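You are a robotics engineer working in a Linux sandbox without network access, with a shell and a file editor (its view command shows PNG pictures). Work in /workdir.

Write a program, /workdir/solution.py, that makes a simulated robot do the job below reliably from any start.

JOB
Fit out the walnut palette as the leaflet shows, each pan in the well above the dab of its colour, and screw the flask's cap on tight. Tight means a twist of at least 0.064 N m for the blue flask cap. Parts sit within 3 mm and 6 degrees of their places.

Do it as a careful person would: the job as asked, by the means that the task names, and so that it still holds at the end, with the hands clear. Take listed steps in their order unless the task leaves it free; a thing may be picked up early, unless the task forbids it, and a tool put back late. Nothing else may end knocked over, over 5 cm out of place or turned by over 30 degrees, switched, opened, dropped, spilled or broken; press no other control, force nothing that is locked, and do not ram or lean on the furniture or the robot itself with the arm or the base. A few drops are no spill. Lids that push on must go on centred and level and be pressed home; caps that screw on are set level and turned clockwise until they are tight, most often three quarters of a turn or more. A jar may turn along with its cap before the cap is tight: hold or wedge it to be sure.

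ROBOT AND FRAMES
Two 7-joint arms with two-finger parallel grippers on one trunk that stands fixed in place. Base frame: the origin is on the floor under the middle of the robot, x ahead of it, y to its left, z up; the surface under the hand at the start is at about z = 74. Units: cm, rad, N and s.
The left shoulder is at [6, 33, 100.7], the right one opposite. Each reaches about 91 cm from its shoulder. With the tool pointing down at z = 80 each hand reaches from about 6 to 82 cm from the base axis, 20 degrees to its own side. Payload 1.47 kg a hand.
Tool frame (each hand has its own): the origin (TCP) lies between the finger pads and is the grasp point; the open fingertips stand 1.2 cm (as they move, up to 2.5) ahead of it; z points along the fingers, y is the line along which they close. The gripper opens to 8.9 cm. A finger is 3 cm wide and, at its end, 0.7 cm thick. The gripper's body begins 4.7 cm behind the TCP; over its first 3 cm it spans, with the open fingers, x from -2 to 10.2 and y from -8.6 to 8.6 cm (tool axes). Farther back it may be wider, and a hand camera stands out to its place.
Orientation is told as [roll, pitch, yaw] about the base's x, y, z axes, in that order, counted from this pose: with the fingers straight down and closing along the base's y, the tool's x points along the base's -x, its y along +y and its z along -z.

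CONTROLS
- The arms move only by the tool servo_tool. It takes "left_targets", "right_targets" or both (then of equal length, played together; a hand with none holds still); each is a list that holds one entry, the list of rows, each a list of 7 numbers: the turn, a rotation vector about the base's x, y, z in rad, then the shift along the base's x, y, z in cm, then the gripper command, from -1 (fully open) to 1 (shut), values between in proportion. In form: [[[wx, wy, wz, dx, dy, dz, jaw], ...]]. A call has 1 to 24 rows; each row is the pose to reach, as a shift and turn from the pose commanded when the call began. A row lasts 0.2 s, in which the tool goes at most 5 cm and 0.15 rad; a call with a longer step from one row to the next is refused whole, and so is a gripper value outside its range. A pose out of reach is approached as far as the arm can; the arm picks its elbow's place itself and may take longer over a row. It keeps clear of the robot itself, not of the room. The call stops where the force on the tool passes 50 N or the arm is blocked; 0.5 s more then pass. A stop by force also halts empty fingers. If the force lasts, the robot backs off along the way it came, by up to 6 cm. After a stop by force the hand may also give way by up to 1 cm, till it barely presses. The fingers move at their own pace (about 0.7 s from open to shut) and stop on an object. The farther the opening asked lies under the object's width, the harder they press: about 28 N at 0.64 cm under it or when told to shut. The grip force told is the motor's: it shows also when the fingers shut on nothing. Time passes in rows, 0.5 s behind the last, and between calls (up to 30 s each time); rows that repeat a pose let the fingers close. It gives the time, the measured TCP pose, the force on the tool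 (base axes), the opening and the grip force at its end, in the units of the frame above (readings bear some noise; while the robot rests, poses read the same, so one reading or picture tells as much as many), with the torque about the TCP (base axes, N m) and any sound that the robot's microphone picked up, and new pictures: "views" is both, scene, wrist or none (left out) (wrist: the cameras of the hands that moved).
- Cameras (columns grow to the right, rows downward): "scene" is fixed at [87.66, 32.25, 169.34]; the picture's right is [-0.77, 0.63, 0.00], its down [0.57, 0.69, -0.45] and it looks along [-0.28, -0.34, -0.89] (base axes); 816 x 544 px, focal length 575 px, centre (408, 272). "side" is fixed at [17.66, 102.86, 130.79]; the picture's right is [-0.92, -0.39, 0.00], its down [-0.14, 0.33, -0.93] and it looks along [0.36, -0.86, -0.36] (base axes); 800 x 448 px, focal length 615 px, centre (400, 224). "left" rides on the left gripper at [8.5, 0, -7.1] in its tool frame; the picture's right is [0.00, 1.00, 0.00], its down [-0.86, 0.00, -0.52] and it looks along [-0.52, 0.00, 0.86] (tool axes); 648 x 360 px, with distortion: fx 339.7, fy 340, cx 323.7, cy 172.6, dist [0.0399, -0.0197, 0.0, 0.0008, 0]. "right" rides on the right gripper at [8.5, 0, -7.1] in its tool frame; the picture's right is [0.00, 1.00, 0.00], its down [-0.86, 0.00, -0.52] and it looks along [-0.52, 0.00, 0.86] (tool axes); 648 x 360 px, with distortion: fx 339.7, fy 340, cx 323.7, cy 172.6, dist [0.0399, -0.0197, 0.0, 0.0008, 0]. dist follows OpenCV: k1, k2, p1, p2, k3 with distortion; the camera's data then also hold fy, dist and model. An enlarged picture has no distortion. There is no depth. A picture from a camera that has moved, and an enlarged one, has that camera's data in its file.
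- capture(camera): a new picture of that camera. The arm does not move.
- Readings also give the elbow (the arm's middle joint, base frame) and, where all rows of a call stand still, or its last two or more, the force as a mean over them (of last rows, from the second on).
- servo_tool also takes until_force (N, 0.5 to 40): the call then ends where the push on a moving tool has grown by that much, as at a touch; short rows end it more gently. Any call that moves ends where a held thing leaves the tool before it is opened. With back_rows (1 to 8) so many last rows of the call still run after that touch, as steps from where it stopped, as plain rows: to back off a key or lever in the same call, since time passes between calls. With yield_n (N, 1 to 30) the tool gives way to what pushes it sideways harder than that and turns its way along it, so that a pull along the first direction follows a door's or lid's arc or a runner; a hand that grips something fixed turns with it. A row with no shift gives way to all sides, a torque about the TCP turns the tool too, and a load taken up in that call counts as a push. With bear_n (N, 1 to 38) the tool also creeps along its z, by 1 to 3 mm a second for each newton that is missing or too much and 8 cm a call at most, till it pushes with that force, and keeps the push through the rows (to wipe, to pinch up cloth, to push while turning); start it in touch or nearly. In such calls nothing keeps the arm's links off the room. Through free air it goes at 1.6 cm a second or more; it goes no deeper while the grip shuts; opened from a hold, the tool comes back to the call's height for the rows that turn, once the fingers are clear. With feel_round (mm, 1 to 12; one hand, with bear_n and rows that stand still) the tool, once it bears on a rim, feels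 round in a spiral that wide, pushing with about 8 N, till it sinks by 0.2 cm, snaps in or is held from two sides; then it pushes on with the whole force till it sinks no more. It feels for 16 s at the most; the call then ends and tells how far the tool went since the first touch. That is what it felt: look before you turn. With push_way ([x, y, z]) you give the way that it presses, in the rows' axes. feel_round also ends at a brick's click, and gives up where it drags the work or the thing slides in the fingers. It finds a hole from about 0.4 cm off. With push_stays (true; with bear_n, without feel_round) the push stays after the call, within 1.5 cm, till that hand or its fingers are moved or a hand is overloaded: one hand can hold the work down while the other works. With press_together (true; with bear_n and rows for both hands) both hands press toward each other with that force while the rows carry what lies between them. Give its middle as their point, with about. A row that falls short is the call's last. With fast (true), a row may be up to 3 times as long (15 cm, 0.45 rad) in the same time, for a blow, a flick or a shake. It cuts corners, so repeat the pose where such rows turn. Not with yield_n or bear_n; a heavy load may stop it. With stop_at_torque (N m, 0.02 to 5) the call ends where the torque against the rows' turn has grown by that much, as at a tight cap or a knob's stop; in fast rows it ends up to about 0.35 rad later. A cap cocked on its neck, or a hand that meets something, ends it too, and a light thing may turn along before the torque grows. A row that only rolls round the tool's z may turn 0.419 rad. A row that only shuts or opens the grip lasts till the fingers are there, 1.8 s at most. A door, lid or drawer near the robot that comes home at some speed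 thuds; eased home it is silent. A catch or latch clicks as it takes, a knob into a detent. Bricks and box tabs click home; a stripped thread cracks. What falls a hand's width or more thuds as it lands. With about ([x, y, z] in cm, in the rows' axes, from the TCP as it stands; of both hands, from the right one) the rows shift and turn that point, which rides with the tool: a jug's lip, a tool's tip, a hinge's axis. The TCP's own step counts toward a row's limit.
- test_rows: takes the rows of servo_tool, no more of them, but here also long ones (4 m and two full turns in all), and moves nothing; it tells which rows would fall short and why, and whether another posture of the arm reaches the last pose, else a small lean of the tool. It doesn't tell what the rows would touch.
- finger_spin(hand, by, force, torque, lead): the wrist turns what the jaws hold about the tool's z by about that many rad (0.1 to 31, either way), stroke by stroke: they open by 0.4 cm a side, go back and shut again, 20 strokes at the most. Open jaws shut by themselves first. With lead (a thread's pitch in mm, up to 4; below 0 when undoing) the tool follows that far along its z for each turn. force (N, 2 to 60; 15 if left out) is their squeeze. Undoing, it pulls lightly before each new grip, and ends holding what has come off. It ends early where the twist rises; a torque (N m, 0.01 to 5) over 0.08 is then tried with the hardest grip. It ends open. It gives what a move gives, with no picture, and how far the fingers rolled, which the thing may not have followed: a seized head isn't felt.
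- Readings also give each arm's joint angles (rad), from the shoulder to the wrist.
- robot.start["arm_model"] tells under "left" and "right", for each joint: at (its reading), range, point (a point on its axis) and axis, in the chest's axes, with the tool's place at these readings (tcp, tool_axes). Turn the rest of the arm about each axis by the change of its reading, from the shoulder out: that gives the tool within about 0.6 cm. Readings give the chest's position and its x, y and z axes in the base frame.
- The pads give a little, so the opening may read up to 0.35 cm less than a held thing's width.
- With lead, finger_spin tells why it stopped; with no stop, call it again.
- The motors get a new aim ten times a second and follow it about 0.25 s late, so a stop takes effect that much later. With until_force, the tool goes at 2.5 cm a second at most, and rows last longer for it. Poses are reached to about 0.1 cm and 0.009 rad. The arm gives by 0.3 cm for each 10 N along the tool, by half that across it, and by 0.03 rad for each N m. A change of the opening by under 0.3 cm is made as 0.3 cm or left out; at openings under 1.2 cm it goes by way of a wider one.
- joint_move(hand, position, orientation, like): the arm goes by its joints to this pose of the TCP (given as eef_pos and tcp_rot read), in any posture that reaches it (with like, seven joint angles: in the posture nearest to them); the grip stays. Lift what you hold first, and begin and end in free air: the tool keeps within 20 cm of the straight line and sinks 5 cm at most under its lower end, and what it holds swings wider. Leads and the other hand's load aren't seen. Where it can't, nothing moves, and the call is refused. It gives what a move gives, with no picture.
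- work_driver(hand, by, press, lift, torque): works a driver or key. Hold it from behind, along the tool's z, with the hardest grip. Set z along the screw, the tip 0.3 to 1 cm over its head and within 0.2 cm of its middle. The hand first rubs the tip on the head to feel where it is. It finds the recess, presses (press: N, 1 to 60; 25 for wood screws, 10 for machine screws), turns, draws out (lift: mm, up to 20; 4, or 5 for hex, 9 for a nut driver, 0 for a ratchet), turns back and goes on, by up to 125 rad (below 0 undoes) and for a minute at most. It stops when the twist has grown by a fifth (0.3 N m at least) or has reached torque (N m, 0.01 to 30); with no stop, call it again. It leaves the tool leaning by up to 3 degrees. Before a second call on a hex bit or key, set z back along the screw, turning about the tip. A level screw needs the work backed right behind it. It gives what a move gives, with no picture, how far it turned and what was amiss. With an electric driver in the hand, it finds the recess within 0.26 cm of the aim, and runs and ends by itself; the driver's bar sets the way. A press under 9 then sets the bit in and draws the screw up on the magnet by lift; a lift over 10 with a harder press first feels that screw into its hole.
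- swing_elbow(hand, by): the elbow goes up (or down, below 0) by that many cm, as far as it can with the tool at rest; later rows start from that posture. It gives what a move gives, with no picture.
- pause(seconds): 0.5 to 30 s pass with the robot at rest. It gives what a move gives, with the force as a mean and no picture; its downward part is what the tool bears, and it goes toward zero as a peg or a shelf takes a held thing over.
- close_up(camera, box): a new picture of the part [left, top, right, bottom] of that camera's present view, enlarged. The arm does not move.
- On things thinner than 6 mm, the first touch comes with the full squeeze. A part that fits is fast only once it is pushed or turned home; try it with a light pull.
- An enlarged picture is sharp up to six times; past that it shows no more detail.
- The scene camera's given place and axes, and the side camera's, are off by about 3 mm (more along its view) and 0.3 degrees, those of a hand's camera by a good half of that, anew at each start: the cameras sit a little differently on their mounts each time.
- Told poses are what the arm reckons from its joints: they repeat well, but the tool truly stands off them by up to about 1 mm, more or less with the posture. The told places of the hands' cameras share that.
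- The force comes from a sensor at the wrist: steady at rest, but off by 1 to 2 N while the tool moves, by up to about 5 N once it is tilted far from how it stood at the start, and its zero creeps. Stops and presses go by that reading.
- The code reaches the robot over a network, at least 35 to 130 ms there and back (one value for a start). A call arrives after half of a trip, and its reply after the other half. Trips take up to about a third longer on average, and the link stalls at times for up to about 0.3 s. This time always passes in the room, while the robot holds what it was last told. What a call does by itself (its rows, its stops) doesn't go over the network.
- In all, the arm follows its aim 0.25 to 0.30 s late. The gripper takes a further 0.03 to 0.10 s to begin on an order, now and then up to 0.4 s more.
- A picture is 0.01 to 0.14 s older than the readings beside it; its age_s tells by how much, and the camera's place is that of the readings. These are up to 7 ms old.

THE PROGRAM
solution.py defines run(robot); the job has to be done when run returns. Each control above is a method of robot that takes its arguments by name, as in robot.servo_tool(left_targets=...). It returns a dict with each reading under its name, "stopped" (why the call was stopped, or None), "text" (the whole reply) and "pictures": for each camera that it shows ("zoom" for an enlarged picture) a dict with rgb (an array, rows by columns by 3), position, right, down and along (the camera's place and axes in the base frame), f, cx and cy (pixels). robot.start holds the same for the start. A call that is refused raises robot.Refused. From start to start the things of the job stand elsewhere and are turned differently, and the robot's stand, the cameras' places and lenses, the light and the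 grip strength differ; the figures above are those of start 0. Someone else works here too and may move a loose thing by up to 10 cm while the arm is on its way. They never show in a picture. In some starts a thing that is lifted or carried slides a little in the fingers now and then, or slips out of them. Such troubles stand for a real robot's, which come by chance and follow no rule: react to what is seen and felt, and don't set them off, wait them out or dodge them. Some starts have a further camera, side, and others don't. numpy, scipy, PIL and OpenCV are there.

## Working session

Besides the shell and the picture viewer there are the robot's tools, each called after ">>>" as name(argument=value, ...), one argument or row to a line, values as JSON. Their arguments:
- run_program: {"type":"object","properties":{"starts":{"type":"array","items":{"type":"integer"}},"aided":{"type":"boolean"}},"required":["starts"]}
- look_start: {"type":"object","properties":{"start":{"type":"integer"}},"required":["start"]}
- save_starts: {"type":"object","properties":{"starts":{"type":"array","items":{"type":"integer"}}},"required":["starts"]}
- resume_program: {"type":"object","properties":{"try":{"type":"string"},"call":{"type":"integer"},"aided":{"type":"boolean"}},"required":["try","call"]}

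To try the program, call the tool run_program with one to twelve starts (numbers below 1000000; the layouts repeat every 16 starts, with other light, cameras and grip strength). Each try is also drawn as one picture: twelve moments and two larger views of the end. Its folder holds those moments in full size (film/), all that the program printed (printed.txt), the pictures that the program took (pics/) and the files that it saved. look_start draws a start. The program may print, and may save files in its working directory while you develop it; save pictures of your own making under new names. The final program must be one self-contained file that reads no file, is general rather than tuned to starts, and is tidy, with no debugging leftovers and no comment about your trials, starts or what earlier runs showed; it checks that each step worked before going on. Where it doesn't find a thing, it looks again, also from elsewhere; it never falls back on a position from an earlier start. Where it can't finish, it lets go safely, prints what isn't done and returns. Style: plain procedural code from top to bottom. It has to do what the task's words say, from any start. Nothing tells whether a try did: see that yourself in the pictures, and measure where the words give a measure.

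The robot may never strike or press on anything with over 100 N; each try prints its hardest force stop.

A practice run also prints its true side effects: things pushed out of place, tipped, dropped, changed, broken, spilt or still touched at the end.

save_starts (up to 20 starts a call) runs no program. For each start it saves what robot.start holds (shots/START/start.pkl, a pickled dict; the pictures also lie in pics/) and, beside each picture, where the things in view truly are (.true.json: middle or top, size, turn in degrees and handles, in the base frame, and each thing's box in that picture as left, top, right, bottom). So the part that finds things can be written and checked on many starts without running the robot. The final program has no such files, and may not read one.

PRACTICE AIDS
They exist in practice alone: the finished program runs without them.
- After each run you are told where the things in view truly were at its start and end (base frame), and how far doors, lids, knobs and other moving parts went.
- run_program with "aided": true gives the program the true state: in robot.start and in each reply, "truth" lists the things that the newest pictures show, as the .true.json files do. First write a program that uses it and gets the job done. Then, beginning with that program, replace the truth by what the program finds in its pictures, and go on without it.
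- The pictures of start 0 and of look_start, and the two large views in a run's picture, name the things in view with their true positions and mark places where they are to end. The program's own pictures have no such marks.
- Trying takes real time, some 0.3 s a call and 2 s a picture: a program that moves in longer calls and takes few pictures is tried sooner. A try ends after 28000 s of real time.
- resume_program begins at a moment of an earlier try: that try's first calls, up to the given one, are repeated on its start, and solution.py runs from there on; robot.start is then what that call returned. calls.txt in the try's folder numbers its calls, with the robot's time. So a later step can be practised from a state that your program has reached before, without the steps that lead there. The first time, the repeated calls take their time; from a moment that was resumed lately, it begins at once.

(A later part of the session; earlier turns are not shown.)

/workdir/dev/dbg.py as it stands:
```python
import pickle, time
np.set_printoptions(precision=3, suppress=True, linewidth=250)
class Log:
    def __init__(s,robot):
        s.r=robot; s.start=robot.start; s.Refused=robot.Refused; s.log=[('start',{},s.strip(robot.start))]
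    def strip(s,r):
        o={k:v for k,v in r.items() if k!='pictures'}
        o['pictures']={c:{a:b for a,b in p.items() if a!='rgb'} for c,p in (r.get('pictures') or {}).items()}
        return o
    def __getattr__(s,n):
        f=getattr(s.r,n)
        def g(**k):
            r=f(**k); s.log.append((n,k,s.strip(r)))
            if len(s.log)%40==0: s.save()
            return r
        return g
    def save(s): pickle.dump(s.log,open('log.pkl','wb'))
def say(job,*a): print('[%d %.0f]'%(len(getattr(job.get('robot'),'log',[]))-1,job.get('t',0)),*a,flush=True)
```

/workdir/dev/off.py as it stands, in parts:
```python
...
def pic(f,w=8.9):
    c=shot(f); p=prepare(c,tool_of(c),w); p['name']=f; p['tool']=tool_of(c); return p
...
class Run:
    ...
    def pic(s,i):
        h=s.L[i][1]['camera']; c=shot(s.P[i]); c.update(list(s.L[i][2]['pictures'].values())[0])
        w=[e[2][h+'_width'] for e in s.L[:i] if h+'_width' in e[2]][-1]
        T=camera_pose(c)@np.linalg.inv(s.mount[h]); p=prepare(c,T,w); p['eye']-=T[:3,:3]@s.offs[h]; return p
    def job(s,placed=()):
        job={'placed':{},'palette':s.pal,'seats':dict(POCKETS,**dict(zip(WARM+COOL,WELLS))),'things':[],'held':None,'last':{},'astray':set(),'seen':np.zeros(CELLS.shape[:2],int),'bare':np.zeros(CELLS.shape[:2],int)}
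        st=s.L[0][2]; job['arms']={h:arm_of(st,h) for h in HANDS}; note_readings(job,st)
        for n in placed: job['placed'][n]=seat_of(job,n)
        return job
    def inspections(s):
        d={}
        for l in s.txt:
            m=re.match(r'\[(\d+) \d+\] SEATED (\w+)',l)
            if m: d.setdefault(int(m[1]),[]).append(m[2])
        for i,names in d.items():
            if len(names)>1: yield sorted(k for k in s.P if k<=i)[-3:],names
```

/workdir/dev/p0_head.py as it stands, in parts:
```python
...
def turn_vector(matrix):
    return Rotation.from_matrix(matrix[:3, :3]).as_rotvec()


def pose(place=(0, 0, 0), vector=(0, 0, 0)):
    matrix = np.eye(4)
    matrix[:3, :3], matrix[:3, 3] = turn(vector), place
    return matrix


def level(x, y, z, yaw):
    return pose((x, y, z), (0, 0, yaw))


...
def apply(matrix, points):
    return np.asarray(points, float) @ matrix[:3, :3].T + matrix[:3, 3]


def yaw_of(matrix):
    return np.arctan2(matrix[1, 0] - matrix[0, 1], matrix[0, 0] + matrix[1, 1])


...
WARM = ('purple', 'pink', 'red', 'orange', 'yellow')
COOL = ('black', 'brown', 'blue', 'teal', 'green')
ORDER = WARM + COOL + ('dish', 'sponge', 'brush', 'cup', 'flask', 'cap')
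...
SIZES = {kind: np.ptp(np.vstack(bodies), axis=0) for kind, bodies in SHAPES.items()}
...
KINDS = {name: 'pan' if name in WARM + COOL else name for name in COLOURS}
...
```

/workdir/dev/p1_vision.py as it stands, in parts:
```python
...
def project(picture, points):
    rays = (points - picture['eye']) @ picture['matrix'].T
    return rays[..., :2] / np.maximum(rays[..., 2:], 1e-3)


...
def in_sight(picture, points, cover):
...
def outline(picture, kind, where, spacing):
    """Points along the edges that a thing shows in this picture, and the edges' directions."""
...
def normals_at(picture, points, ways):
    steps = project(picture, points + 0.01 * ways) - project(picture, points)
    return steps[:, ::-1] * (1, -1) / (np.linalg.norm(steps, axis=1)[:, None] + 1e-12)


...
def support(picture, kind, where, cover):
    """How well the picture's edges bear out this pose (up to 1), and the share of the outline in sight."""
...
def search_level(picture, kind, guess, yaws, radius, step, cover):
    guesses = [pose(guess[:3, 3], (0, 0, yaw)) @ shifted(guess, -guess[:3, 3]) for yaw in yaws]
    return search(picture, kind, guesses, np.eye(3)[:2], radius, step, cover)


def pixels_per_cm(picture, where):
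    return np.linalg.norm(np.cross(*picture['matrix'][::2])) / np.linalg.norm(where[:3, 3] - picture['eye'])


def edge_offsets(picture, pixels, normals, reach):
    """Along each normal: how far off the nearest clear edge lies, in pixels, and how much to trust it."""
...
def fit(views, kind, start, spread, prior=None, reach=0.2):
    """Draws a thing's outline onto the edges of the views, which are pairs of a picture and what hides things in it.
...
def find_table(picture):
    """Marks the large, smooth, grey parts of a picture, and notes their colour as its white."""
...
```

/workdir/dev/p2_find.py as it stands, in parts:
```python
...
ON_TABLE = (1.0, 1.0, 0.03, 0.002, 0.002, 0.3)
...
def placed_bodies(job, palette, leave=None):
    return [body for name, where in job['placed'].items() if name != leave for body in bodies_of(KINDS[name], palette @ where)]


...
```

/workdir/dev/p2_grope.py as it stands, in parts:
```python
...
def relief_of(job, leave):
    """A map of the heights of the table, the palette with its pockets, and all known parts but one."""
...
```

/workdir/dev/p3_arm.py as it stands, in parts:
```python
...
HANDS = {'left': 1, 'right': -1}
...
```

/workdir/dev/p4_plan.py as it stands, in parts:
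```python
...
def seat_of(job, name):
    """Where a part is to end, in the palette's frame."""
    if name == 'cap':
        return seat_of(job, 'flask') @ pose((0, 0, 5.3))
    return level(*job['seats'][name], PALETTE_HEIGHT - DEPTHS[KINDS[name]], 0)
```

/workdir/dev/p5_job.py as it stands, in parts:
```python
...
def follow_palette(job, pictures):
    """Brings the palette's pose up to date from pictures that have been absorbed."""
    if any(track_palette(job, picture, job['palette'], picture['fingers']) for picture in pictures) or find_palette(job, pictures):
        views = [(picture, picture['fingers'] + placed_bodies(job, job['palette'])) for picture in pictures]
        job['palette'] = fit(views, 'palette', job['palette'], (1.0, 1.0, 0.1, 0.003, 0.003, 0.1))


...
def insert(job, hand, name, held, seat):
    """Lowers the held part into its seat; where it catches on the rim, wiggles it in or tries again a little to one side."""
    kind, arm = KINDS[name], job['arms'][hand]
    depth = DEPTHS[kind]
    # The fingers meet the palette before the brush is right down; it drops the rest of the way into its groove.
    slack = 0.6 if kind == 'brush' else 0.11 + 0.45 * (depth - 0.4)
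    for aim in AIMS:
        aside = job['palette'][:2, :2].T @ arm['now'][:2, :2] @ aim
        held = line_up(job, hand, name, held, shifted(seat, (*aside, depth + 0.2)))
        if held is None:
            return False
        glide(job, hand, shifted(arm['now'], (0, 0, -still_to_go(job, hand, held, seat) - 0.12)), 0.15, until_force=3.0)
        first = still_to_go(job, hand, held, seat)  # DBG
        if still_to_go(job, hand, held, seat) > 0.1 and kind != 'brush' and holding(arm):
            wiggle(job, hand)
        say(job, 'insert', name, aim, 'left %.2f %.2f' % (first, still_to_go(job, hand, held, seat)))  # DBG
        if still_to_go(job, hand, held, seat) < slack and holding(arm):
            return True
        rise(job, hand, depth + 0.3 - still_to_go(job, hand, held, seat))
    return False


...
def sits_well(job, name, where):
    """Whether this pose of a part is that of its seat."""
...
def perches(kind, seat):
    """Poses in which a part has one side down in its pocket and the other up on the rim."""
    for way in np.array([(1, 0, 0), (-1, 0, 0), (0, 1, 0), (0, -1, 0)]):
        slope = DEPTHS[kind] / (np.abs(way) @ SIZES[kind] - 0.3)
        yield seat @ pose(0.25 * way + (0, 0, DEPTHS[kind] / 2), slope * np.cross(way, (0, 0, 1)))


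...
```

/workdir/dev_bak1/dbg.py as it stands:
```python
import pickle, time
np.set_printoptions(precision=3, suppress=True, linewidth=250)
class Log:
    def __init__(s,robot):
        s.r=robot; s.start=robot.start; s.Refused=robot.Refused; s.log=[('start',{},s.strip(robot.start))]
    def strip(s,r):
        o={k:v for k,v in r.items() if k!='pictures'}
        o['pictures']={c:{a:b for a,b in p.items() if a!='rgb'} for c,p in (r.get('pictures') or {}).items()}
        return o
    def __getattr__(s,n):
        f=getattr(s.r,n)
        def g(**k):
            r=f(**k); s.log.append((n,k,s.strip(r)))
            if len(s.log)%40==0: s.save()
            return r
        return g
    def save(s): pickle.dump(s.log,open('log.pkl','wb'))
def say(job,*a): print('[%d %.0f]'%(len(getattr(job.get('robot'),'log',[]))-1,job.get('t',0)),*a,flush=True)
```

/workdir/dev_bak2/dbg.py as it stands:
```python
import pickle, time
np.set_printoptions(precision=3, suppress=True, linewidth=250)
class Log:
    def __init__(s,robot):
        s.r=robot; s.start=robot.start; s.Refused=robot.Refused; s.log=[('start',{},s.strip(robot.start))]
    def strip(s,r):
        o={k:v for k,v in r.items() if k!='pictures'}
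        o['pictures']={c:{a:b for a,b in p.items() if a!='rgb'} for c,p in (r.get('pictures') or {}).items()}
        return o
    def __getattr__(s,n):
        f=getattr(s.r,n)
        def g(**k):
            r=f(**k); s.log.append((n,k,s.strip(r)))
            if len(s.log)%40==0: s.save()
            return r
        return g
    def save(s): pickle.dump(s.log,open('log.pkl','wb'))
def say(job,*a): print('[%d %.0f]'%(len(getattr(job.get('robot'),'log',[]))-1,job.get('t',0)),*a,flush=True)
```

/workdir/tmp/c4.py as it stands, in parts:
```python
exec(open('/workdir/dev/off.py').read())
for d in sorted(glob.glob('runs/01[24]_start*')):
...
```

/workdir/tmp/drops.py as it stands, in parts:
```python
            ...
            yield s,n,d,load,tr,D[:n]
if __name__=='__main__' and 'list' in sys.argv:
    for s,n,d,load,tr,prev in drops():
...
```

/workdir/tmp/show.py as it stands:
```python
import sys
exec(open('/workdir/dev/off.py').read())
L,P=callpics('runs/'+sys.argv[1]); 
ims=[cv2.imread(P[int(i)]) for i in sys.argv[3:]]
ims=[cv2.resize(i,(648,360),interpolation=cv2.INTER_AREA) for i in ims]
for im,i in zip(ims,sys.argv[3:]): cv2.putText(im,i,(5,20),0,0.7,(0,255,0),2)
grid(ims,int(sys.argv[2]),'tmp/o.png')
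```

View /workdir/tmp/o.png

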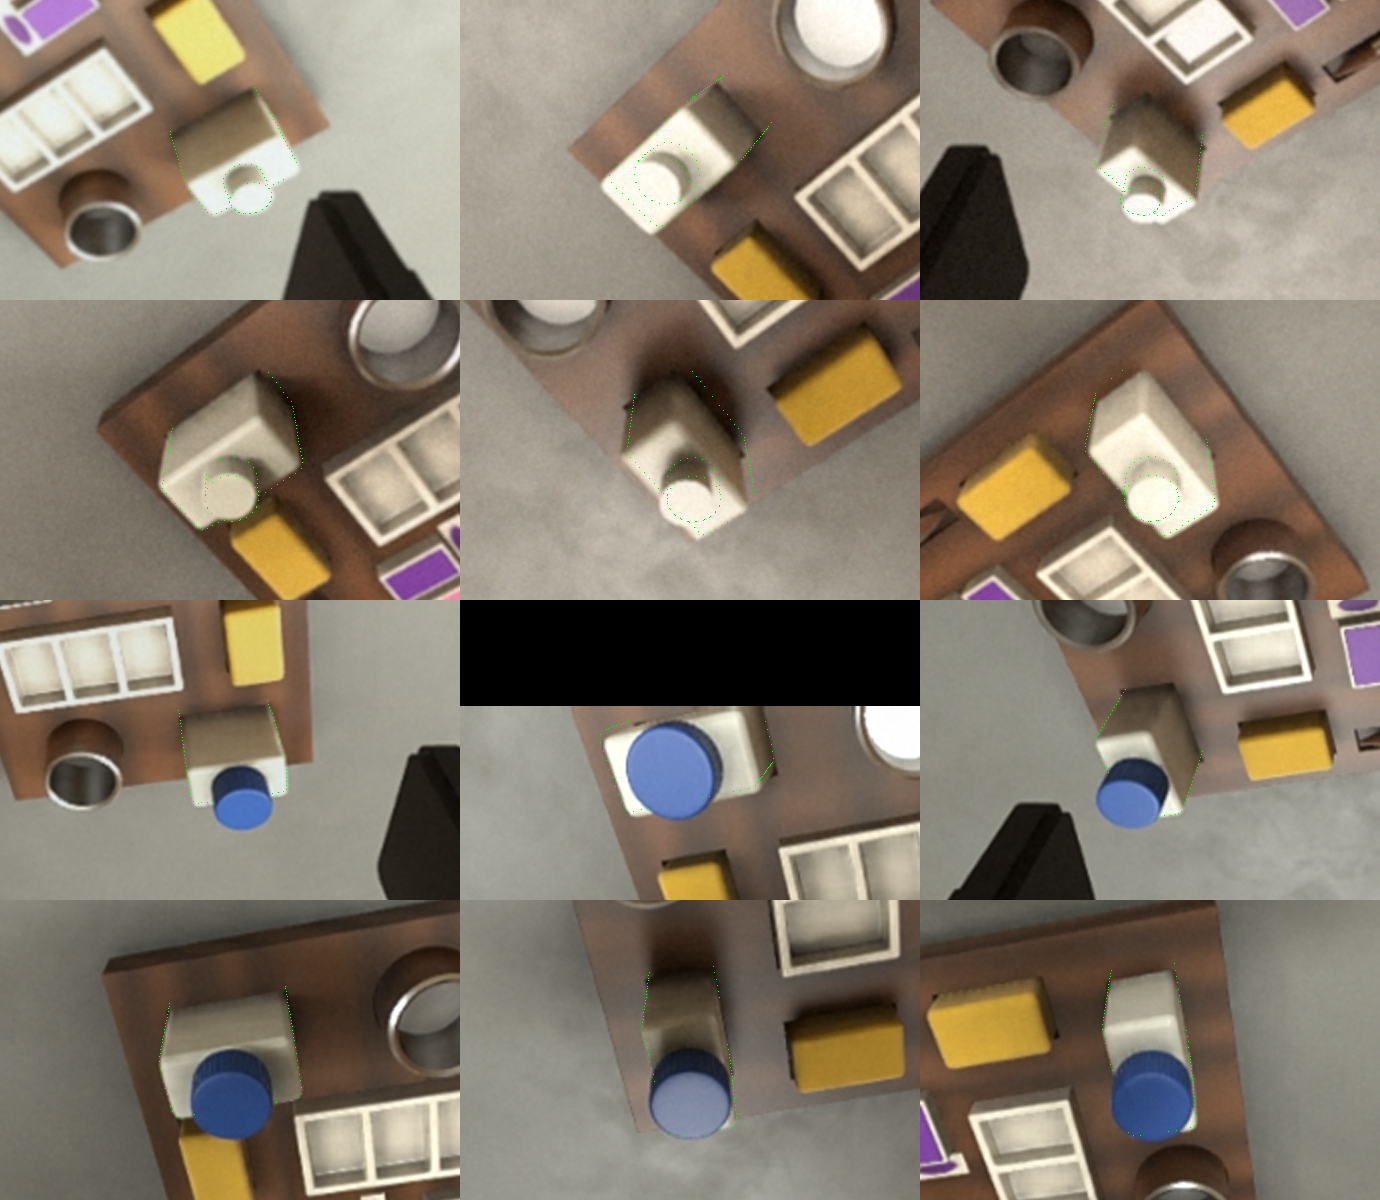

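```bash
cd /workdir && cat > tmp/d1.py <<'E'
exec(open('/workdir/dev/off.py').read())
def edge_equations(picture, cover, kind, where, reach):
    scale = pixels_per_cm(picture, where)
    points, ways = outline(picture, kind, where, max(3 / scale, SIZES[kind].max() / 150))
    seen = in_sight(picture, points, cover)
    if seen.sum() < 8:
        return np.zeros((6, 6)), np.zeros(6)
    points, normals = points[seen], normals_at(picture, points[seen], ways[seen])
    pixels, window = project(picture, points), max(1.0, reach * scale)
    offsets, trust = edge_offsets(picture, pixels, normals, window)
    motions = [np.tile(axis, (len(points), 1)) for axis in where[:3, :3].T]
    motions += [np.cross(axis, points - where[:3, 3]) for axis in where[:3, :3].T]
    slopes = np.column_stack([((project(picture, points + 1e-4 * motion) - pixels) * normals).sum(axis=1) * 1e4 for motion in motions])
    weights = 0.3 * trust / (1 + (offsets / (0.7 * window)) ** 2) ** 2
    return slopes.T @ (slopes * weights[:, None]), slopes.T @ (offsets * weights)
def adjoint(G):
    R=G[:3,:3]; return np.block([[R,np.cross(G[:3,3],R.T).T],[np.zeros((3,3)),R]])
def remount(p,ch):
    M=p['camera']@ch@np.linalg.inv(p['camera']); p['eye']=apply(M,p['eye']); p['matrix']=p['matrix']@M[:3,:3].T
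def raw(R,i):
    o=R.offs; R.offs={h:np.zeros(3) for h in HANDS}; p=R.pic(i); R.offs=o
    p['hand']=R.L[i][1]['camera']; p['camera']=p['tool']@R.mount[p['hand']]; return p
MOUNT=(0.2,0.2,0.3,0.004,0.004,0.004)
def calibrate(pal,pictures,placed=[],fz=0.1,verbose=False):
    matrix,vector=np.diag(1/np.square(np.r_[MOUNT,MOUNT,ON_TABLE])),np.zeros(18); n=[0,0]
    for p in pictures:
        s=6*list(HANDS).index(p['hand'])
        for kind,expected,cover,noise in (('fingers',p['tool'],[],(0.03,0.03,fz,0.004,0.004,0.004)),('palette',pal,p['fingers']+placed,(0.05,0.05,0.05,0.001,0.001,0.001))):
            if support(p,kind,expected,cover)[1]<0.15: continue
            st=search_level(p,kind,expected,(0,),0.6,0.12,cover)[1] if kind=='palette' else expected
            where=fit([(p,cover)],kind,st,(0.4,0.4,0.4,0.005,0.005,0.005),reach=0.3)
            e,sh=support(p,kind,where,cover)
            away=np.linalg.inv(expected)@where; r=np.r_[away[:3,3],turn_vector(away)]
            if verbose: print('   ',p['hand'],kind,'%.2f %.2f'%(e,sh),r)
            if e<0.5: continue
            n[s//6]+=kind=='palette'
            H,g=edge_equations(p,cover,kind,where,0.04)
            J=np.zeros((6,18)); J[:,s:s+6]=-adjoint(np.linalg.inv(expected)@p['camera']); J[:,12:]=np.eye(6)*(kind=='palette')
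            D=J.T@np.linalg.inv(np.eye(6)+H*np.square(noise))
            matrix+=D@H@J; vector+=D@(g+H@r)
    u=np.linalg.solve(matrix,vector); return u,n,np.sqrt(np.diag(np.linalg.inv(matrix)))
if __name__=='__main__' and 'go' in sys.argv:
  for r in sys.argv[2:]:
    R=Run(r); pics=[raw(R,i) for i in sorted(R.P) if i<=32 and R.L[i][0]=='capture']
    u,n,sd=calibrate(R.pal,pics); f=np.r_[1,1,1,1e3,1e3,1e3]
    print(r,n,(u[:6]*f).round(2),(u[6:12]*f).round(2),(u[12:]*f).round(2)); print('      sd',(sd[:6]*f).round(2),(sd[6:12]*f).round(2))
    for calls,names in list(R.inspections())[:2]:
        ps=[raw(R,i) for i in calls]; job=R.job(names); [find_table(p) for p in ps]; follow_palette(job,ps); pal=level(*job['palette'][:2,3],74,yaw_of(job['palette']))
        v,n,sd=calibrate(pal,ps,placed_bodies(job,pal)); print('   insp',n,(v[:6]*f).round(2),(v[6:12]*f).round(2),(v[12:]*f).round(2))
E
time python3 tmp/d1.py go 015_start3 015_start5 015_start11 015_start2 015_start0 014_start4
```

```text
015_start3 [4, 4] [-0.04  0.04 -0.2   6.21 -0.42  0.59] [-0.04 -0.   -0.25  1.21 -0.42  3.76] [-0.45 -0.07 -0.02 -1.67  1.29 -1.14]
      sd [0.02 0.02 0.03 0.83 0.82 1.06] [0.02 0.02 0.03 0.83 0.78 1.03]
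   insp [3, 0] [-0.04  0.02 -0.24  5.65 -1.13  1.12] [0. 0. 0. 0. 0. 0.] [ 0.09 -0.28  0.01 -1.4   0.67 -2.3 ]
   insp [3, 0] [-0.03  0.02 -0.23  5.66 -1.27  1.09] [0. 0. 0. 0. 0. 0.] [ 0.09 -0.27  0.01 -1.48  0.64 -2.14]
015_start5 [5, 4] [-0.15  0.18 -0.2   2.93  0.08  1.81] [-0.08  0.12 -0.44  1.89  1.38  0.89] [ 0.2   0.01 -0.01  0.17  0.82 -1.47]
      sd [0.02 0.02 0.03 0.78 0.73 0.9 ] [0.02 0.02 0.03 0.85 0.82 1.03]
   insp [2, 1] [-0.16  0.13 -0.21  2.79  0.83  1.4 ] [-0.05  0.02 -0.3  -2.54  1.67  1.58] [ 0.07  0.02  0.01  1.02 -0.36 -1.67]
   insp [2, 1] [-0.15  0.13 -0.21  3.27 -0.04  1.73] [-0.07  0.02 -0.32 -2.34  2.33  1.89] [ 0.07  0.04  0.01  0.25 -0.2  -2.78]
015_start11 [5, 4] [ 0.04  0.16  0.33  4.54  2.63 -2.41] [-0.24 -0.11 -0.16  1.92 -3.07 -2.5 ] [ 0.11  0.17  0.01 -1.01  0.8   3.71]
      sd [0.02 0.02 0.03 0.75 0.74 0.91] [0.02 0.02 0.03 0.83 0.81 1.06]
   insp [2, 1] [ 0.08  0.12  0.3   2.33 -0.42 -0.76] [-0.23 -0.19 -0.14  1.54 -3.25  0.45] [-0.41 -0.26  0.01 -0.97  0.58 -4.18]
   insp [2, 1] [ 0.07  0.12  0.3   2.7  -0.32 -0.71] [-0.21 -0.16 -0.12  1.53 -4.13  0.49] [-0.43 -0.26  0.01 -0.96  0.1  -5.27]
015_start2 [4, 4] [-0.04  0.02 -0.25 -1.89 -0.   -0.44] [-0.07  0.03  0.24  2.65  1.67 -0.06] [-0.15 -0.12 -0.01 -2.43 -0.69 -0.18]
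      sd [0.02 0.02 0.03 0.85 0.78 1.03] [0.02 0.02 0.03 0.83 0.82 1.05]
   insp [0, 3] [0. 0. 0. 0. 0. 0.] [-0.06 -0.01  0.22  2.57  1.96  0.51] [-0.01  0.    0.01 -0.53 -1.01 -0.43]
   insp [0, 3] [0. 0. 0. 0. 0. 0.] [-0.06  0.01  0.23  3.08  1.87  0.48] [-0.01  0.01 -0.   -0.37 -0.62 -0.39]
015_start0 [4, 5] [-0.05  0.01 -0.1   3.21  0.19  2.95] [-0.06 -0.05  0.18  1.22  0.04  1.05] [-0.02 -0.05 -0.   -2.16  1.3  -0.33]
      sd [0.02 0.02 0.03 0.86 0.71 0.96] [0.02 0.02 0.03 0.76 0.79 0.98]
   insp [0, 3] [0. 0. 0. 0. 0. 0.] [-0.06 -0.09  0.15 -0.17  0.31  0.55] [-0.03  0.01  0.01  1.1   1.9  -0.9 ]
   insp [0, 3] [0. 0. 0. 0. 0. 0.] [-0.06 -0.07  0.18  0.76  0.53  0.57] [-0.02 -0.    0.    1.36  2.17 -0.39]
014_start4 [4, 6] [-0.18  0.02  0.31  4.81 -0.77 -1.45] [ 0.02  0.03 -0.06  1.01 -0.56  1.09] [ 0.03 -0.02 -0.02 -0.96  1.8  -0.06]
      sd [0.02 0.02 0.03 0.86 0.7  0.93] [0.02 0.02 0.03 0.72 0.76 0.89]
   insp [0, 3] [0. 0. 0. 0. 0. 0.] [-0.    0.   -0.03 -0.22  0.75  0.3 ] [0.02 0.01 0.   1.01 0.67 0.48]
real	0m16.389s
user	0m16.429s
sys	0m0.404s
```

```bash
cd /workdir && cat > tmp/d2.py <<'E'
exec(open('/workdir/tmp/d1.py').read())
def register(job,p):
    cover=p['fingers']+placed_bodies(job,job['palette'])
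    where=fit([(p,cover)],'palette',job['palette'],(0.15,0.15,0.15,0.003,0.003,0.003),reach=0.3)
    M=job['palette']@np.linalg.inv(where); p['eye']=apply(M,p['eye']); p['matrix']=p['matrix']@M[:3,:3].T
def say(*a): pass
for r in sys.argv[1:]:
    R=Run(r); pics=[raw(R,i) for i in sorted(R.P) if i<=32 and R.L[i][0]=='capture']
    u,n,sd=calibrate(R.pal,pics)
    for calls,names in list(R.inspections())[-2:]:
        if 'sponge' not in names: continue
        tr=[t for t in R.L[calls[-1]][2]['truth'] if 'sponge' in t['name']]
        print(r,calls,tr and (tr[0]['centre'],tr[0].get('tilt')))
        for mode in 'ABC':
            ps=[R.pic(i) if mode=='A' else raw(R,i) for i in calls]; job=R.job(names); [find_table(p) for p in ps]
            if mode!='A':
                for p in ps: s=6*list(HANDS).index(p['hand']); remount(p,pose(u[s:s+3],u[s+3:s+6]))
            follow_palette(job,ps)
            if mode=='C': [register(job,p) for p in ps]
            sc={}; er={}; extra=''
            for name in names:
                kind,relief,seat=KINDS[name],relief_of(job,name),job['palette']@seat_of(job,name)
                views=[(dict(p,relief=relief),p['fingers']) for p in ps]
                def ev(st,sp):
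                    w=fit(views,kind,st,sp,reach=0.25); e,sh=np.array([support(p,kind,w,c) for p,c in views]).T; return e@sh/max(sh.sum(),0.2),w
                s,w=ev(seat,(0.3,0.3,0.1,0.05,0.05,0.1)); sits_well(job,name,w); sc[name]=s; er[name]=job['sit']
                if name=='sponge': extra='perch %.2f'%(max(ev(q,(0.3,0.3,0.3,0.1,0.1,0.1))[0] for q in perches(kind,seat))-s)
            print('  ',mode,'z %.2f pans min %.2f mean %.2f'%(job['palette'][2,3],min(sc[n] for n in WARM+COOL),np.mean([sc[n] for n in WARM+COOL])),' '.join('%s %.2f'%(n[:3],sc[n]) for n in ORDER[10:] if n in sc),'| max shift %.2f ang %.3f'%(max(np.linalg.norm(e[:3]) for e in er.values()),max(np.linalg.norm(e[3:]) for e in er.values())),extra)
E
time python3 tmp/d2.py 015_start3 015_start5 015_start11 015_start2 015_start0 014_start4 014_start7 014_start1 014_start13
```

```text
015_start3 [952, 956, 960] ([70.5, 0.8, 76.3], 0)
   A z 74.04 pans min 0.67 mean 0.72 dis 0.69 spo 0.70 bru 0.71 cup 0.68 fla 0.48 | max shift 0.17 ang 0.030 perch 0.08
   B z 74.07 pans min 0.77 mean 0.79 dis 0.86 spo 0.80 bru 0.74 cup 0.71 fla 0.76 | max shift 0.24 ang 0.035 perch 0.00
   C z 74.07 pans min 0.75 mean 0.81 dis 0.88 spo 0.81 bru 0.74 cup 0.74 fla 0.77 | max shift 0.13 ang 0.037 perch 0.00
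015_start3 [1440, 1444, 1448] ([70.4, 0.8, 76.3], 180)
   A z 74.03 pans min 0.67 mean 0.73 dis 0.65 spo 0.74 bru 0.72 cup 0.66 fla 0.62 cap 0.82 | max shift 0.17 ang 0.041 perch 0.03
   B z 74.04 pans min 0.77 mean 0.80 dis 0.85 spo 0.80 bru 0.75 cup 0.70 fla 0.74 cap 0.93 | max shift 0.14 ang 0.043 perch -0.01
   C z 74.04 pans min 0.77 mean 0.82 dis 0.87 spo 0.82 bru 0.75 cup 0.72 fla 0.73 cap 0.94 | max shift 0.14 ang 0.042 perch -0.00
015_start5 [513, 518, 522] ([45.7, 12.7, 76.3], 0)
   A z 74.05 pans min 0.68 mean 0.72 dis 0.69 spo 0.76 bru 0.71 | max shift 0.16 ang 0.042 perch 0.07
   B z 74.11 pans min 0.74 mean 0.78 dis 0.78 spo 0.85 bru 0.71 | max shift 0.14 ang 0.034 perch -0.02
   C z 74.11 pans min 0.75 mean 0.80 dis 0.80 spo 0.87 bru 0.73 | max shift 0.15 ang 0.032 perch -0.02
015_start5 [757, 762, 766] ([45.6, 12.6, 76.3], 0)
   A z 74.00 pans min 0.52 mean 0.63 dis 0.73 spo 0.73 bru 0.70 cup 0.68 fla 0.52 | max shift 0.17 ang 0.024 perch 0.06
   B z 74.12 pans min 0.70 mean 0.78 dis 0.76 spo 0.81 bru 0.72 cup 0.75 fla 0.63 | max shift 0.11 ang 0.040 perch -0.00
   C z 74.12 pans min 0.73 mean 0.79 dis 0.80 spo 0.84 bru 0.72 cup 0.77 fla 0.68 | max shift 0.14 ang 0.025 perch -0.00
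015_start11 [701, 706, 710] ([52.0, 10.6, 76.3], 0)
   A z 74.10 pans min 0.74 mean 0.77 dis 0.73 spo 0.80 bru 0.78 cup 0.77 fla 0.62 | max shift 0.12 ang 0.021 perch 0.03
   B z 74.03 pans min 0.76 mean 0.79 dis 0.85 spo 0.82 bru 0.80 cup 0.79 fla 0.68 | max shift 0.12 ang 0.026 perch 0.00
   C z 74.03 pans min 0.76 mean 0.81 dis 0.88 spo 0.84 bru 0.78 cup 0.79 fla 0.73 | max shift 0.10 ang 0.025 perch -0.01
015_start11 [845, 850, 854] ([52.0, 10.6, 76.3], 0)
   A z 74.07 pans min 0.74 mean 0.77 dis 0.81 spo 0.81 bru 0.79 cup 0.76 fla 0.53 cap 0.91 | max shift 0.13 ang 0.060 perch -0.00
   B z 74.00 pans min 0.75 mean 0.79 dis 0.83 spo 0.80 bru 0.81 cup 0.78 fla 0.62 cap 0.92 | max shift 0.11 ang 0.030 perch 0.00
   C z 74.00 pans min 0.75 mean 0.81 dis 0.87 spo 0.83 bru 0.80 cup 0.79 fla 0.66 cap 0.96 | max shift 0.10 ang 0.025 perch 0.01
015_start2 [695, 699, 703] ([67.5, -11.2, 76.3], 0)
   A z 74.10 pans min 0.61 mean 0.73 dis 0.82 spo 0.75 bru 0.80 cup 0.60 fla 0.58 | max shift 0.18 ang 0.041 perch 0.01
   B z 74.09 pans min 0.62 mean 0.74 dis 0.86 spo 0.83 bru 0.80 cup 0.60 fla 0.73 | max shift 0.21 ang 0.041 perch -0.02
   C z 74.09 pans min 0.64 mean 0.74 dis 0.87 spo 0.83 bru 0.81 cup 0.61 fla 0.74 | max shift 0.11 ang 0.026 perch -0.01
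015_start2 [894, 898, 902] ([67.5, -11.2, 76.3], 0)
   A z 74.14 pans min 0.65 mean 0.72 dis 0.82 spo 0.77 bru 0.80 cup 0.56 fla 0.62 cap 0.91 | max shift 0.21 ang 0.050 perch -0.02
   B z 74.12 pans min 0.63 mean 0.73 dis 0.85 spo 0.83 bru 0.81 cup 0.60 fla 0.69 cap 0.95 | max shift 0.19 ang 0.041 perch -0.05
   C z 74.12 pans min 0.68 mean 0.74 dis 0.87 spo 0.85 bru 0.82 cup 0.61 fla 0.78 cap 0.95 | max shift 0.10 ang 0.024 perch -0.03
015_start0 [789, 793, 797] ([66.5, -19.0, 76.3], 0)
   A z 74.08 pans min 0.68 mean 0.72 dis 0.86 spo 0.85 bru 0.82 cup 0.76 fla 0.81 | max shift 0.18 ang 0.066 perch -0.01
   B z 74.06 pans min 0.68 mean 0.73 dis 0.87 spo 0.85 bru 0.82 cup 0.78 fla 0.82 | max shift 0.15 ang 0.036 perch -0.00
   C z 74.06 pans min 0.68 mean 0.74 dis 0.88 spo 0.85 bru 0.82 cup 0.78 fla 0.81 | max shift 0.13 ang 0.053 perch -0.01
015_start0 [959, 963, 967] ([66.4, -19.0, 76.3], 0)
   A z 74.06 pans min 0.68 mean 0.72 dis 0.87 spo 0.84 bru 0.82 cup 0.75 fla 0.85 cap 0.96 | max shift 0.17 ang 0.035 perch 0.01
   B z 74.04 pans min 0.67 mean 0.73 dis 0.88 spo 0.84 bru 0.83 cup 0.77 fla 0.84 cap 0.96 | max shift 0.17 ang 0.031 perch 0.00
   C z 74.04 pans min 0.67 mean 0.73 dis 0.88 spo 0.84 bru 0.83 cup 0.77 fla 0.84 cap 0.96 | max shift 0.15 ang 0.045 perch -0.01
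014_start4 [432, 436, 440] ([65.8, -20.5, 76.3], 0)
   A z 74.02 pans min 0.69 mean 0.76 dis 0.86 spo 0.85 bru 0.84 cup 0.77 fla 0.83 cap 0.96 | max shift 0.13 ang 0.033 perch -0.02
   B z 74.00 pans min 0.70 mean 0.76 dis 0.86 spo 0.85 bru 0.84 cup 0.77 fla 0.83 cap 0.96 | max shift 0.11 ang 0.032 perch -0.01
   C z 74.00 pans min 0.71 mean 0.77 dis 0.87 spo 0.84 bru 0.84 cup 0.78 fla 0.84 cap 0.97 | max shift 0.13 ang 0.036 perch -0.02
014_start7 [564, 569, 574] ([60.7, -1.8, 76.7], 14)
   A z 74.02 pans min 0.69 mean 0.75 dis 0.86 spo 0.74 bru 0.81 cup 0.81 | max shift 0.10 ang 0.036 perch 0.12
   B z 74.02 pans min 0.70 mean 0.75 dis 0.86 spo 0.75 bru 0.82 cup 0.82 | max shift 0.14 ang 0.028 perch 0.10
   C z 74.02 pans min 0.70 mean 0.77 dis 0.88 spo 0.76 bru 0.82 cup 0.83 | max shift 0.16 ang 0.041 perch 0.12
014_start7 [626, 631, 636] ([60.7, -1.8, 76.7], 14)
   A z 74.02 pans min 0.69 mean 0.76 dis 0.87 spo 0.75 bru 0.81 cup 0.80 fla 0.75 cap 0.96 | max shift 0.13 ang 0.038 perch 0.13
   B z 74.03 pans min 0.71 mean 0.76 dis 0.87 spo 0.73 bru 0.81 cup 0.80 fla 0.78 cap 0.96 | max shift 0.12 ang 0.038 perch 0.15
   C z 74.03 pans min 0.71 mean 0.77 dis 0.87 spo 0.75 bru 0.82 cup 0.81 fla 0.77 cap 0.97 | max shift 0.15 ang 0.043 perch 0.14
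014_start1 [504, 509, 513] ([39.0, -22.6, 76.3], 0)
   A z 74.09 pans min 0.66 mean 0.73 dis 0.78 spo 0.77 bru 0.77 cup 0.67 fla 0.63 cap 0.75 | max shift 0.14 ang 0.049 perch 0.03
   B z 74.02 pans min 0.67 mean 0.72 dis 0.78 spo 0.83 bru 0.81 cup 0.69 fla 0.66 cap 0.83 | max shift 0.14 ang 0.036 perch -0.02
   C z 74.02 pans min 0.68 mean 0.72 dis 0.79 spo 0.84 bru 0.81 cup 0.73 fla 0.77 cap 0.96 | max shift 0.14 ang 0.029 perch -0.00
014_start13 [501, 505, 509] ([55.5, -16.7, 76.3], 0)
   A z 74.07 pans min 0.66 mean 0.73 dis 0.79 spo 0.84 bru 0.76 cup 0.79 fla 0.68 cap 0.96 | max shift 0.16 ang 0.026 perch -0.04
   B z 74.00 pans min 0.67 mean 0.75 dis 0.79 spo 0.83 bru 0.77 cup 0.79 fla 0.68 cap 0.97 | max shift 0.14 ang 0.024 perch 0.01
   C z 74.00 pans min 0.68 mean 0.74 dis 0.79 spo 0.84 bru 0.76 cup 0.78 fla 0.67 cap 0.97 | max shift 0.14 ang 0.025 perch 0.01
real	1m3.347s
user	1m3.937s
sys	0m0.412s
```

```bash
cd /workdir && f(){ sed -n "/^\[$2 /,/^\[$3 /p" runs/015_start$1/printed.txt | sed 's/  */ /g' | cut -c1-${4:-190}; }; grep -n "PLAN cap" runs/015_start2/printed.txt | cut -c1-150; f 2 735 778 170| tail -n +2; echo; awk '/PLAN cap right final/{c++} c>=2' runs/015_start3/printed.txt | sed 's/  */ /g' | cut -c1-170 | head -24
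```

```text
225:[703 1196] PLAN cap right final cost 1.37 [ 51.942 -29.802] [ 65.679 -16.593] lean 0.01 0.02 w 2.5
231:[735 1240] PLAN cap right final cost 1.42 [ 56.311 -23.462] [ 65.543 -16.59 ] lean 0.01 0.01 w 2.5
250:[805 1360] PLAN cap left RESCUE cost 3.21 [ 55.802 -14.144] [ 46.88 -11.88] lean 0.25 1.10 w 2.5
254:[841 1428] PLAN cap right final cost 1.36 [ 47.01  -12.452] [ 65.63  -16.649] lean 0.01 0.01 w 2.5
[735 1240] PLAN cap right final cost 1.42 [ 56.311 -23.462] [ 65.543 -16.59 ] lean 0.01 0.01 w 2.5
[740 1249] hover cap right merit 0.75 moved [-0.146 0.064 -0. ] [ 0.201 0.304 -0.016 2.049 0.007 0.785 1.756]
[744 1257] closed 2.48 28.0 [-0.035 0.008 0.041]
[745 1257] carry z 86.5 gap 1.30
[748 1262] over cap True [0.949 0.292] [-0.164 0.067 -0.195] [0.845] slid [ 0.002 -0.27 0.132 0.596 -0. 0. ]
[749 1262] neck [9.784 3.705 6.469]
[752 1265] line [-0.027 0.101 -1.154] [-0.137 -0.006 -0.004] held [0.331 0.014 2.668] [0.942] [0.921 0.164] 73.88
[755 1266] line [ 0.031 0.265 -1.068] [0.02 0.007 0.003] held [0.324 0.008 2.541] [0.936] [0.94 0.155] 74.04
[758 1268] line [-0.014 0.068 0.35 ] [ 0.009 0.005 -0.002] held [-0.541 -0.002 3.093] [0.924] [0.939 0.152] 74.05
[761 1269] line [-0.093 -0.113 0.336] [-0.016 -0.003 0.001] held [-0.558 0.001 3.071] [0.97] [0.94 0.154] 74.04
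[764 1271] line [-0.09 -0.289 0.319] [-0.02 0.002 -0.003] held [-0.575 -0.008 3.075] [0.969] [0.931 0.156] 74.04
[767 1272] line [ 0.007 -0.152 0.342] [-0.019 -0.002 -0.004] held [-0.57 -0.006 3.067] [1.002] [0.932 0.152] 74.01
[770 1280] insert cap (-0.03, 0) left 0.46 0.47
[774 1282] line [-0.013 0.003 -0.186] [-0.008 -0.001 -0.004] held [-0.583 0.001 3.071] [1.012] [0.943 0.154] 74.04
[776 1285] insert cap (-0.1, 0) left -0.07 -0.07
[777 1297] spin xes: [[1.0, 0.0, 0.0], [0.0, 1.0, 0.0], [0.0, 0.0, 1.0]] | fingers rolled: 0.035 | strokes: 2 | stopped: the twist at the wrist rose to the torque asked f
[778 1314] FAILED cap True

[1370 2468] PLAN cap right final cost 1.70 [50.027 -3.057] [68.74 -4.635] lean 0.01 0.01 w 2.5
[1375 2478] hover cap right merit 0.87 moved [ 0.009 0.088 -0.002] [ 0.597 0.363 -0.002 1.958 0.003 0.822 0.52 ]
[1379 2485] closed 2.49 28.1 [-0.036 0.049 0.011]
[1380 2486] carry z 86.4 gap 1.30
[1383 2489] over cap True [0.949 0.295] [-0.026 -0.037 -0.061] [0.912] slid [-0.158 0.005 -0.109 0. -0. 0. ]
[1384 2489] neck [9.728 3.691 6.468]
[1387 2491] line [ 0.003 0.089 -0.146] [0.002 0.007 0.006] held [-0.137 -0.003 2.926] [0.917] [0.945 0.253] 74.05
[1390 2500] insert cap (-0.03, 0) left 0.41 0.41
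[1394 2502] line [-0.116 -0.047 -0.094] [-0.003 0.001 -0.003] held [-0.133 -0.003 2.933] [0.893] [0.954 0.25 ] 74.04
[1397 2503] line [ 0.022 -0.005 -0.083] [-0.004 0.002 -0.003] held [-0.135 -0.01 2.933] [0.903] [0.949 0.251] 74.02
[1400 2512] insert cap (-0.1, 0) left 0.41 0.40
[1404 2513] line [-0.143 -0.01 -0.131] [0.003 0.002 0.005] held [-0.137 -0.02 2.926] [0.916] [0.941 0.25 ] 74.04
[1407 2515] line [ 0.039 0.06 -0.053] [-0.002 -0.004 -0.002] held [-0.156 -0.028 2.952] [0.911] [0.944 0.25 ] 74.05
[1410 2523] insert cap (0.04, 0) left 0.37 0.36
[1414 2525] line [-0.19 -0.006 -0.193] [-0.005 0.003 -0.003] held [-0.13 -0.022 2.936] [0.907] [0.953 0.251] 74.03
[1417 2526] line [-0.006 0.032 -0.057] [ 0.003 -0.002 0.005] held [-0.128 -0.005 2.949] [0.912] [0.945 0.25 ] 74.02
[1420 2535] insert cap (-0.03, -0.08) left 0.40 0.39
[1424 2537] line [-0.185 -0.025 -0.247] [-0.002 -0.003 0.006] held [-0.122 -0.033 2.911] [0.895] [0.946 0.251] 74.04
[1427 2538] line [ 0.04 -0.025 0.028] [ 0.002 0.006 -0.004] held [-0.132 0.003 2.963] [0.905] [0.944 0.248] 74.01
[1429 2541] insert cap (-0.03, 0.08) left -0.13 -0.13
[1430 2601] spin es: [[1.0, 0.0, 0.0], [0.0, 1.0, 0.0], [0.0, 0.0, 1.0]] | fingers rolled: 12.357 | strokes: 7 | stopped: the twist at the wrist rose to the torque asked 
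[1434 2604] SEATED cap [ 0.025 0.054 -0.022] [-0.007 -0.009 -0. ] [0.952 1. ]
[1448 2630] SEATED purple [ 0.06 -0.043 0.103] [ 0.011 -0.003 0.009] [0.727 3. ]
[1448 2630] SEATED pink [ 0.026 -0.14 0.08 ] [0.017 0.011 0.001] [0.733 2.902]
```

```bash
cd /workdir && sed -n "/^\[845 /,/^\[932 /p" runs/015_start5/printed.txt | sed 's/  */ /g' | cut -c1-170 | head -24; grep "PLAN blue" runs/015_start15/printed.txt | head -5 | cut -c1-170;  grep -A3 "PLAN blue" runs/015_start15/printed.txt | sed -n 6,16p | cut -c1-170
```

```text
[845 1431] FALLEN brown 4 score 0.95 at [52.831 -6.565 74.757] up [0. 0. 1.] on palette [ -1.496 -14.396 0.57 ] from [53.509 -5.463 75.51 ]
[845 1431] PLAN brown left final cost 1.54 [52.819 -6.644] [45.898 0.602] lean 0.01 0.01 w 3.0
[851 1448] hover brown left merit 0.78 moved [ 0.156 0.353 -0. ] [ 0.665 0.613 0.051 1.559 -0.042 0.969 -1.628]
[855 1454] closed 3.01 27.1 [-0.054 0.001 0.023]
[856 1455] carry z 81.7 gap 1.30
[859 1458] over brown True [0.831 0.231] [ 0.09 0.124 -0.076] [0.888] slid [ 0.001 0.006 -0.048 -0. 0.001 0. ]
[862 1460] line [-0.092 0.083 -0.049] [ 0.002 -0.015 0.001] held [-0.007 0.01 3.027] [0.891] [0.796 0.157] 74.07
[865 1468] insert brown (-0.03, 0) left 0.41 0.35
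[869 1470] line [-0.172 0.015 -0.12 ] [-0.001 -0.003 0.004] held [0.004 0.045 3.051] [0.88] [0.735 0.187] 74.22
[872 1471] line [ 0.298 0.095 -0.018] [ 0. -0.005 0.003] held [-0.011 0. 3.044] [0.881] [0.801 0.171] 74.06
[875 1472] line [ 0.114 0.012 -0.162] [ 0.002 0.007 -0.007] held [ 0.104 -0.001 2.908] [0.858] [0.801 0.154] 74.07
[878 1474] line [-0.146 -0.017 0.074] [ 0.003 0.014 -0. ] held [0.09 0.006 2.924] [0.859] [0.783 0.17 ] 74.14
[881 1475] line [ 0.05 -0.015 -0.106] [-0.007 -0.003 0.003] held [0.075 0.006 2.937] [0.873] [0.784 0.172] 74.06
[884 1483] insert brown (-0.1, 0) left 0.51 0.46
[888 1485] line [ 0.005 0.107 -0.28 ] [-0.007 0.001 -0.007] held [0.119 0.007 2.858] [0.784] [0.78 0.153] 74.00
[891 1486] line [-0.157 -0.081 0.139] [ 0.004 -0.012 0.001] held [0.006 0.009 3.033] [0.897] [0.826 0.157] 74.06
[894 1488] line [-0.004 -0.041 0.083] [-0.005 -0.007 -0.002] held [0.012 0.006 3.032] [0.897] [0.79 0.163] 74.07
[897 1496] insert brown (0.04, 0) left 0.25 0.16
[901 1498] line [ 0.092 0.014 -0.249] [-0.005 0.003 0.01 ] held [0.091 0.014 2.927] [0.826] [0.789 0.159] 74.05
[904 1499] line [-0.116 -0.018 0.097] [ 0.003 -0.005 -0.002] held [0.015 0.013 3.038] [0.879] [0.803 0.168] 74.09
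[907 1500] line [0.043 0.044 0.053] [ 0.003 -0.009 -0.002] held [-0.001 0.006 3.039] [0.879] [0.816 0.149] 74.06
[910 1508] insert brown (-0.03, -0.08) left 0.42 0.26
[914 1510] line [-0.008 -0.041 -0.067] [ 0.004 -0.001 -0.004] held [ 0.01 -0.003 3.034] [0.886] [0.812 0.173] 74.07
[917 1518] insert brown (-0.03, 0.08) left 0.28 0.25
[198 331] PLAN blue right final cost 1.01 [ 65.779 -14.797] [53.882 -7.847] lean 0.01 0.01 w 3.0
[234 386] PLAN blue right final cost 2.19 [ 62.544 -13.279] [54.127 -7.923] lean 0.01 0.01 w 3.0
[263 436] PLAN blue right relay cost 2.71 [ 62.421 -13.342] [62.  0.] lean 0.20 0.20 w 3.0
[292 491] PLAN blue right final cost 2.25 [ 62.55  -13.213] [54.118 -7.939] lean 0.01 0.01 w 3.0
[321 550] PLAN blue right relay cost 2.72 [ 62.516 -13.208] [62.  0.] lean 0.20 0.20 w 3.0
[234 386] PLAN blue right final cost 2.19 [ 62.544 -13.279] [54.127 -7.923] lean 0.01 0.01 w 3.0
[239 402] hover blue right merit 0.69 moved [-0.065  0.057  0.   ] [ 0.333  0.572 -0.005  1.625  0.005  0.944  0.955]
[242 408] no grip [ 0.017 -0.032  1.313]
[263 436] FALLEN blue 4 score 1.06 at [ 62.518 -13.228  74.679] up [-0. -0.  1.] on palette [-14.703  -1.698   0.675] from [ 62.544 -13.279  74.59 ]
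[263 436] PLAN blue right relay cost 2.71 [ 62.421 -13.342] [62.  0.] lean 0.20 0.20 w 3.0
[268 454] hover blue right merit 0.69 moved [0.043 0.131 0.002] [0.232 0.667 0.051 1.454 0.14  1.147 0.84 ]
[271 461] no grip [0.048 0.008 0.974]
[292 491] FALLEN blue 4 score 1.06 at [ 62.525 -13.246  74.641] up [-0.019  0.006  1.   ] on palette [-14.737  -1.694   0.68 ] from [ 62.421 -13.342  74.592]
[292 491] PLAN blue right final cost 2.25 [ 62.55  -13.213] [54.118 -7.939] lean 0.01 0.01 w 3.0
[297 516] hover blue right merit 0.70 moved [-0.075 -0.018  0.001] [ 0.319  0.569  0.014  1.63  -0.003  0.941  0.963]
[300 522] no grip [ 0.032 -0.043  1.303]
```

```bash
cd /workdir && python3 - <<'E'
exec(open('/workdir/dev/off.py').read())
R=Run('015_start2')
for i in list(range(740,754))+list(range(776,787)):
    n,k,r=R.L[i]; t=[(t['centre'],t.get('tilt')) for t in r.get('truth') or [] if 'flask' in t['name'] or 'cap' in t['name']]
    print(i,n,{a:b for a,b in k.items() if 'targets' not in a},r.get('right_eef_pos'),r.get('right_tcp_rot'),r.get('right_width'),r.get('right_finger_force'),(r.get('stopped') or '')[:90],t)
print([k for k in R.P if 738<k<780])
E
python3 tmp/show.py 015_start2 3 740 748 751 752 757 758
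```

```text
740 capture {'camera': 'right'} None None None None  [([65.6, -16.6, 77.8], 0)]
741 servo_tool {} [56.3, -23.47, 83.76] [-0.002, 0.0, 1.567] 4.0 0.0  [([65.6, -16.6, 77.8], 0)]
742 servo_tool {'until_force': 8.0} [56.17, -23.36, 80.05] [-0.002, 0.0, 1.567] 4.0 0.2  [([65.6, -16.6, 77.8], 0)]
743 servo_tool {'until_force': 6.0} [56.12, -23.39, 76.86] [-0.002, 0.0, 1.567] 4.0 0.1  [([65.6, -16.6, 77.8], 0)]
744 servo_tool {} [56.13, -23.39, 76.88] [0.002, -0.009, 1.567] 2.48 28.0  [([65.6, -16.6, 77.8], 0)]
745 servo_tool {} [56.05, -23.4, 77.86] [0.003, -0.009, 1.567] 2.48 27.9  [([65.6, -16.6, 77.8], 0)]
746 servo_tool {} [56.06, -23.47, 86.49] [0.003, -0.009, 1.567] 2.48 27.6  [([65.6, -16.6, 77.8], 0)]
747 servo_tool {} [65.69, -16.54, 86.5] [0.0, 0.002, 3.087] 2.48 27.7  [([65.6, -16.6, 77.8], 0)]
748 capture {'camera': 'right'} None None None None  [([65.6, -16.6, 77.8], 0)]
749 capture {'camera': 'right'} None None None None  [([65.6, -16.6, 77.8], 0)]
750 servo_tool {'until_force': 6.0} [64.25, -16.5, 84.51] [0.005, 0.466, 3.094] 2.48 28.1 stopped in row 8 (right hand): the force on the tool changed by as much as was asked; the  [([65.6, -16.5, 77.8], 2)]
751 capture {'camera': 'right'} None None None None  [([65.6, -16.5, 77.8], 2)]
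752 close_up {'camera': 'right', 'box': [226, 178, 421, 286]} None None None None  [([65.6, -16.5, 77.8], 2)]
753 servo_tool {} [64.08, -16.55, 84.23] [-0.012, 0.618, 3.078] 2.48 27.3  [([65.7, -16.5, 77.8], 1)]
776 servo_tool {'until_force': 3.0} [64.12, -16.5, 83.24] [-0.007, 0.641, 3.077] 2.48 27.7  [([65.7, -16.6, 77.8], 0)]
777 finger_spin {'hand': 'right', 'by': 16.0, 'force': 25.0, 'torque': 0.1, 'lead': 3.0} [64.12, -16.79, 83.21] [-0.145, 0.616, 2.811] 3.82 0.0 the twist at the wrist rose to the torque asked for [([65.7, -16.4, 77.8], 0)]
778 finger_spin {'hand': 'right', 'by': -4.035, 'force': 25.0, 'lead': -3.0} [62.86, -16.24, 83.99] [-0.44, -0.48, 0.702] 2.48 27.9 it has come off its thread and is still held [([65.9, -16.8, 78.1], 8)]
779 servo_tool {} [62.77, -16.3, 87.06] [-0.44, -0.478, 0.702] 2.48 28.6  [([65.9, -16.8, 78.1], 8)]
780 servo_tool {} [55.72, -13.99, 87.03] [-0.473, -0.007, 1.311] 2.48 28.3  [([65.9, -16.8, 78.1], 8)]
781 servo_tool {'until_force': 3.0} [55.68, -13.91, 81.7] [-0.473, -0.007, 1.311] 2.48 28.0 stopped in row 20 (right hand): the force on the tool changed by as much as was asked; the [([65.9, -16.8, 78.1], 8)]
782 servo_tool {} [55.68, -13.9, 81.68] [-0.473, -0.007, 1.311] 3.2 0.0  [([65.9, -16.8, 78.1], 7)]
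783 servo_tool {} [55.78, -14.12, 88.71] [-0.482, -0.014, 1.302] 3.2 0.0  [([65.9, -16.8, 78.1], 7)]
784 servo_tool {} [55.76, -14.1, 88.67] [-0.48, -0.014, 1.302] 3.2 0.1  [([65.9, -16.8, 78.1], 7)]
785 joint_move {'hand': 'right', 'position': [33.0, -43.0, 105.0], 'orientation': [0.0, 0.0, -1.1999999999999997], 'like': [-0.35513191674345596, -0.660744609037075, 0.0, 2.378674299254226, 2.0969181203621344e-05, 1.423699637138382, -2.2962389390629863]} [33.06, -42.97, 105.01] [0.002, 0.004, -1.201] 3.2 0.0  [([65.9, -16.8, 78.1], 7)]
786 joint_move {'hand': 'left', 'position': [48.72594667757216, -9.118944567384368, 96.0], 'orientation': [0.0, 0.0, -4.440892098500626e-16], 'like': [0.7784150189184446, 0.45204403997633064, 0.0, 1.4575401906011123, -3.7602470993509083e-05, 1.2319728525180784, -2.3634977795319347]} [33.05, -42.97, 105.01] [0.002, 0.004, -1.201] 3.2 0.0  [([65.9, -16.8, 78.1], 7)]
[774, 773, 767, 766, 764, 763, 761, 760, 758, 757, 755, 754, 752, 751, 749, 748, 740]
```

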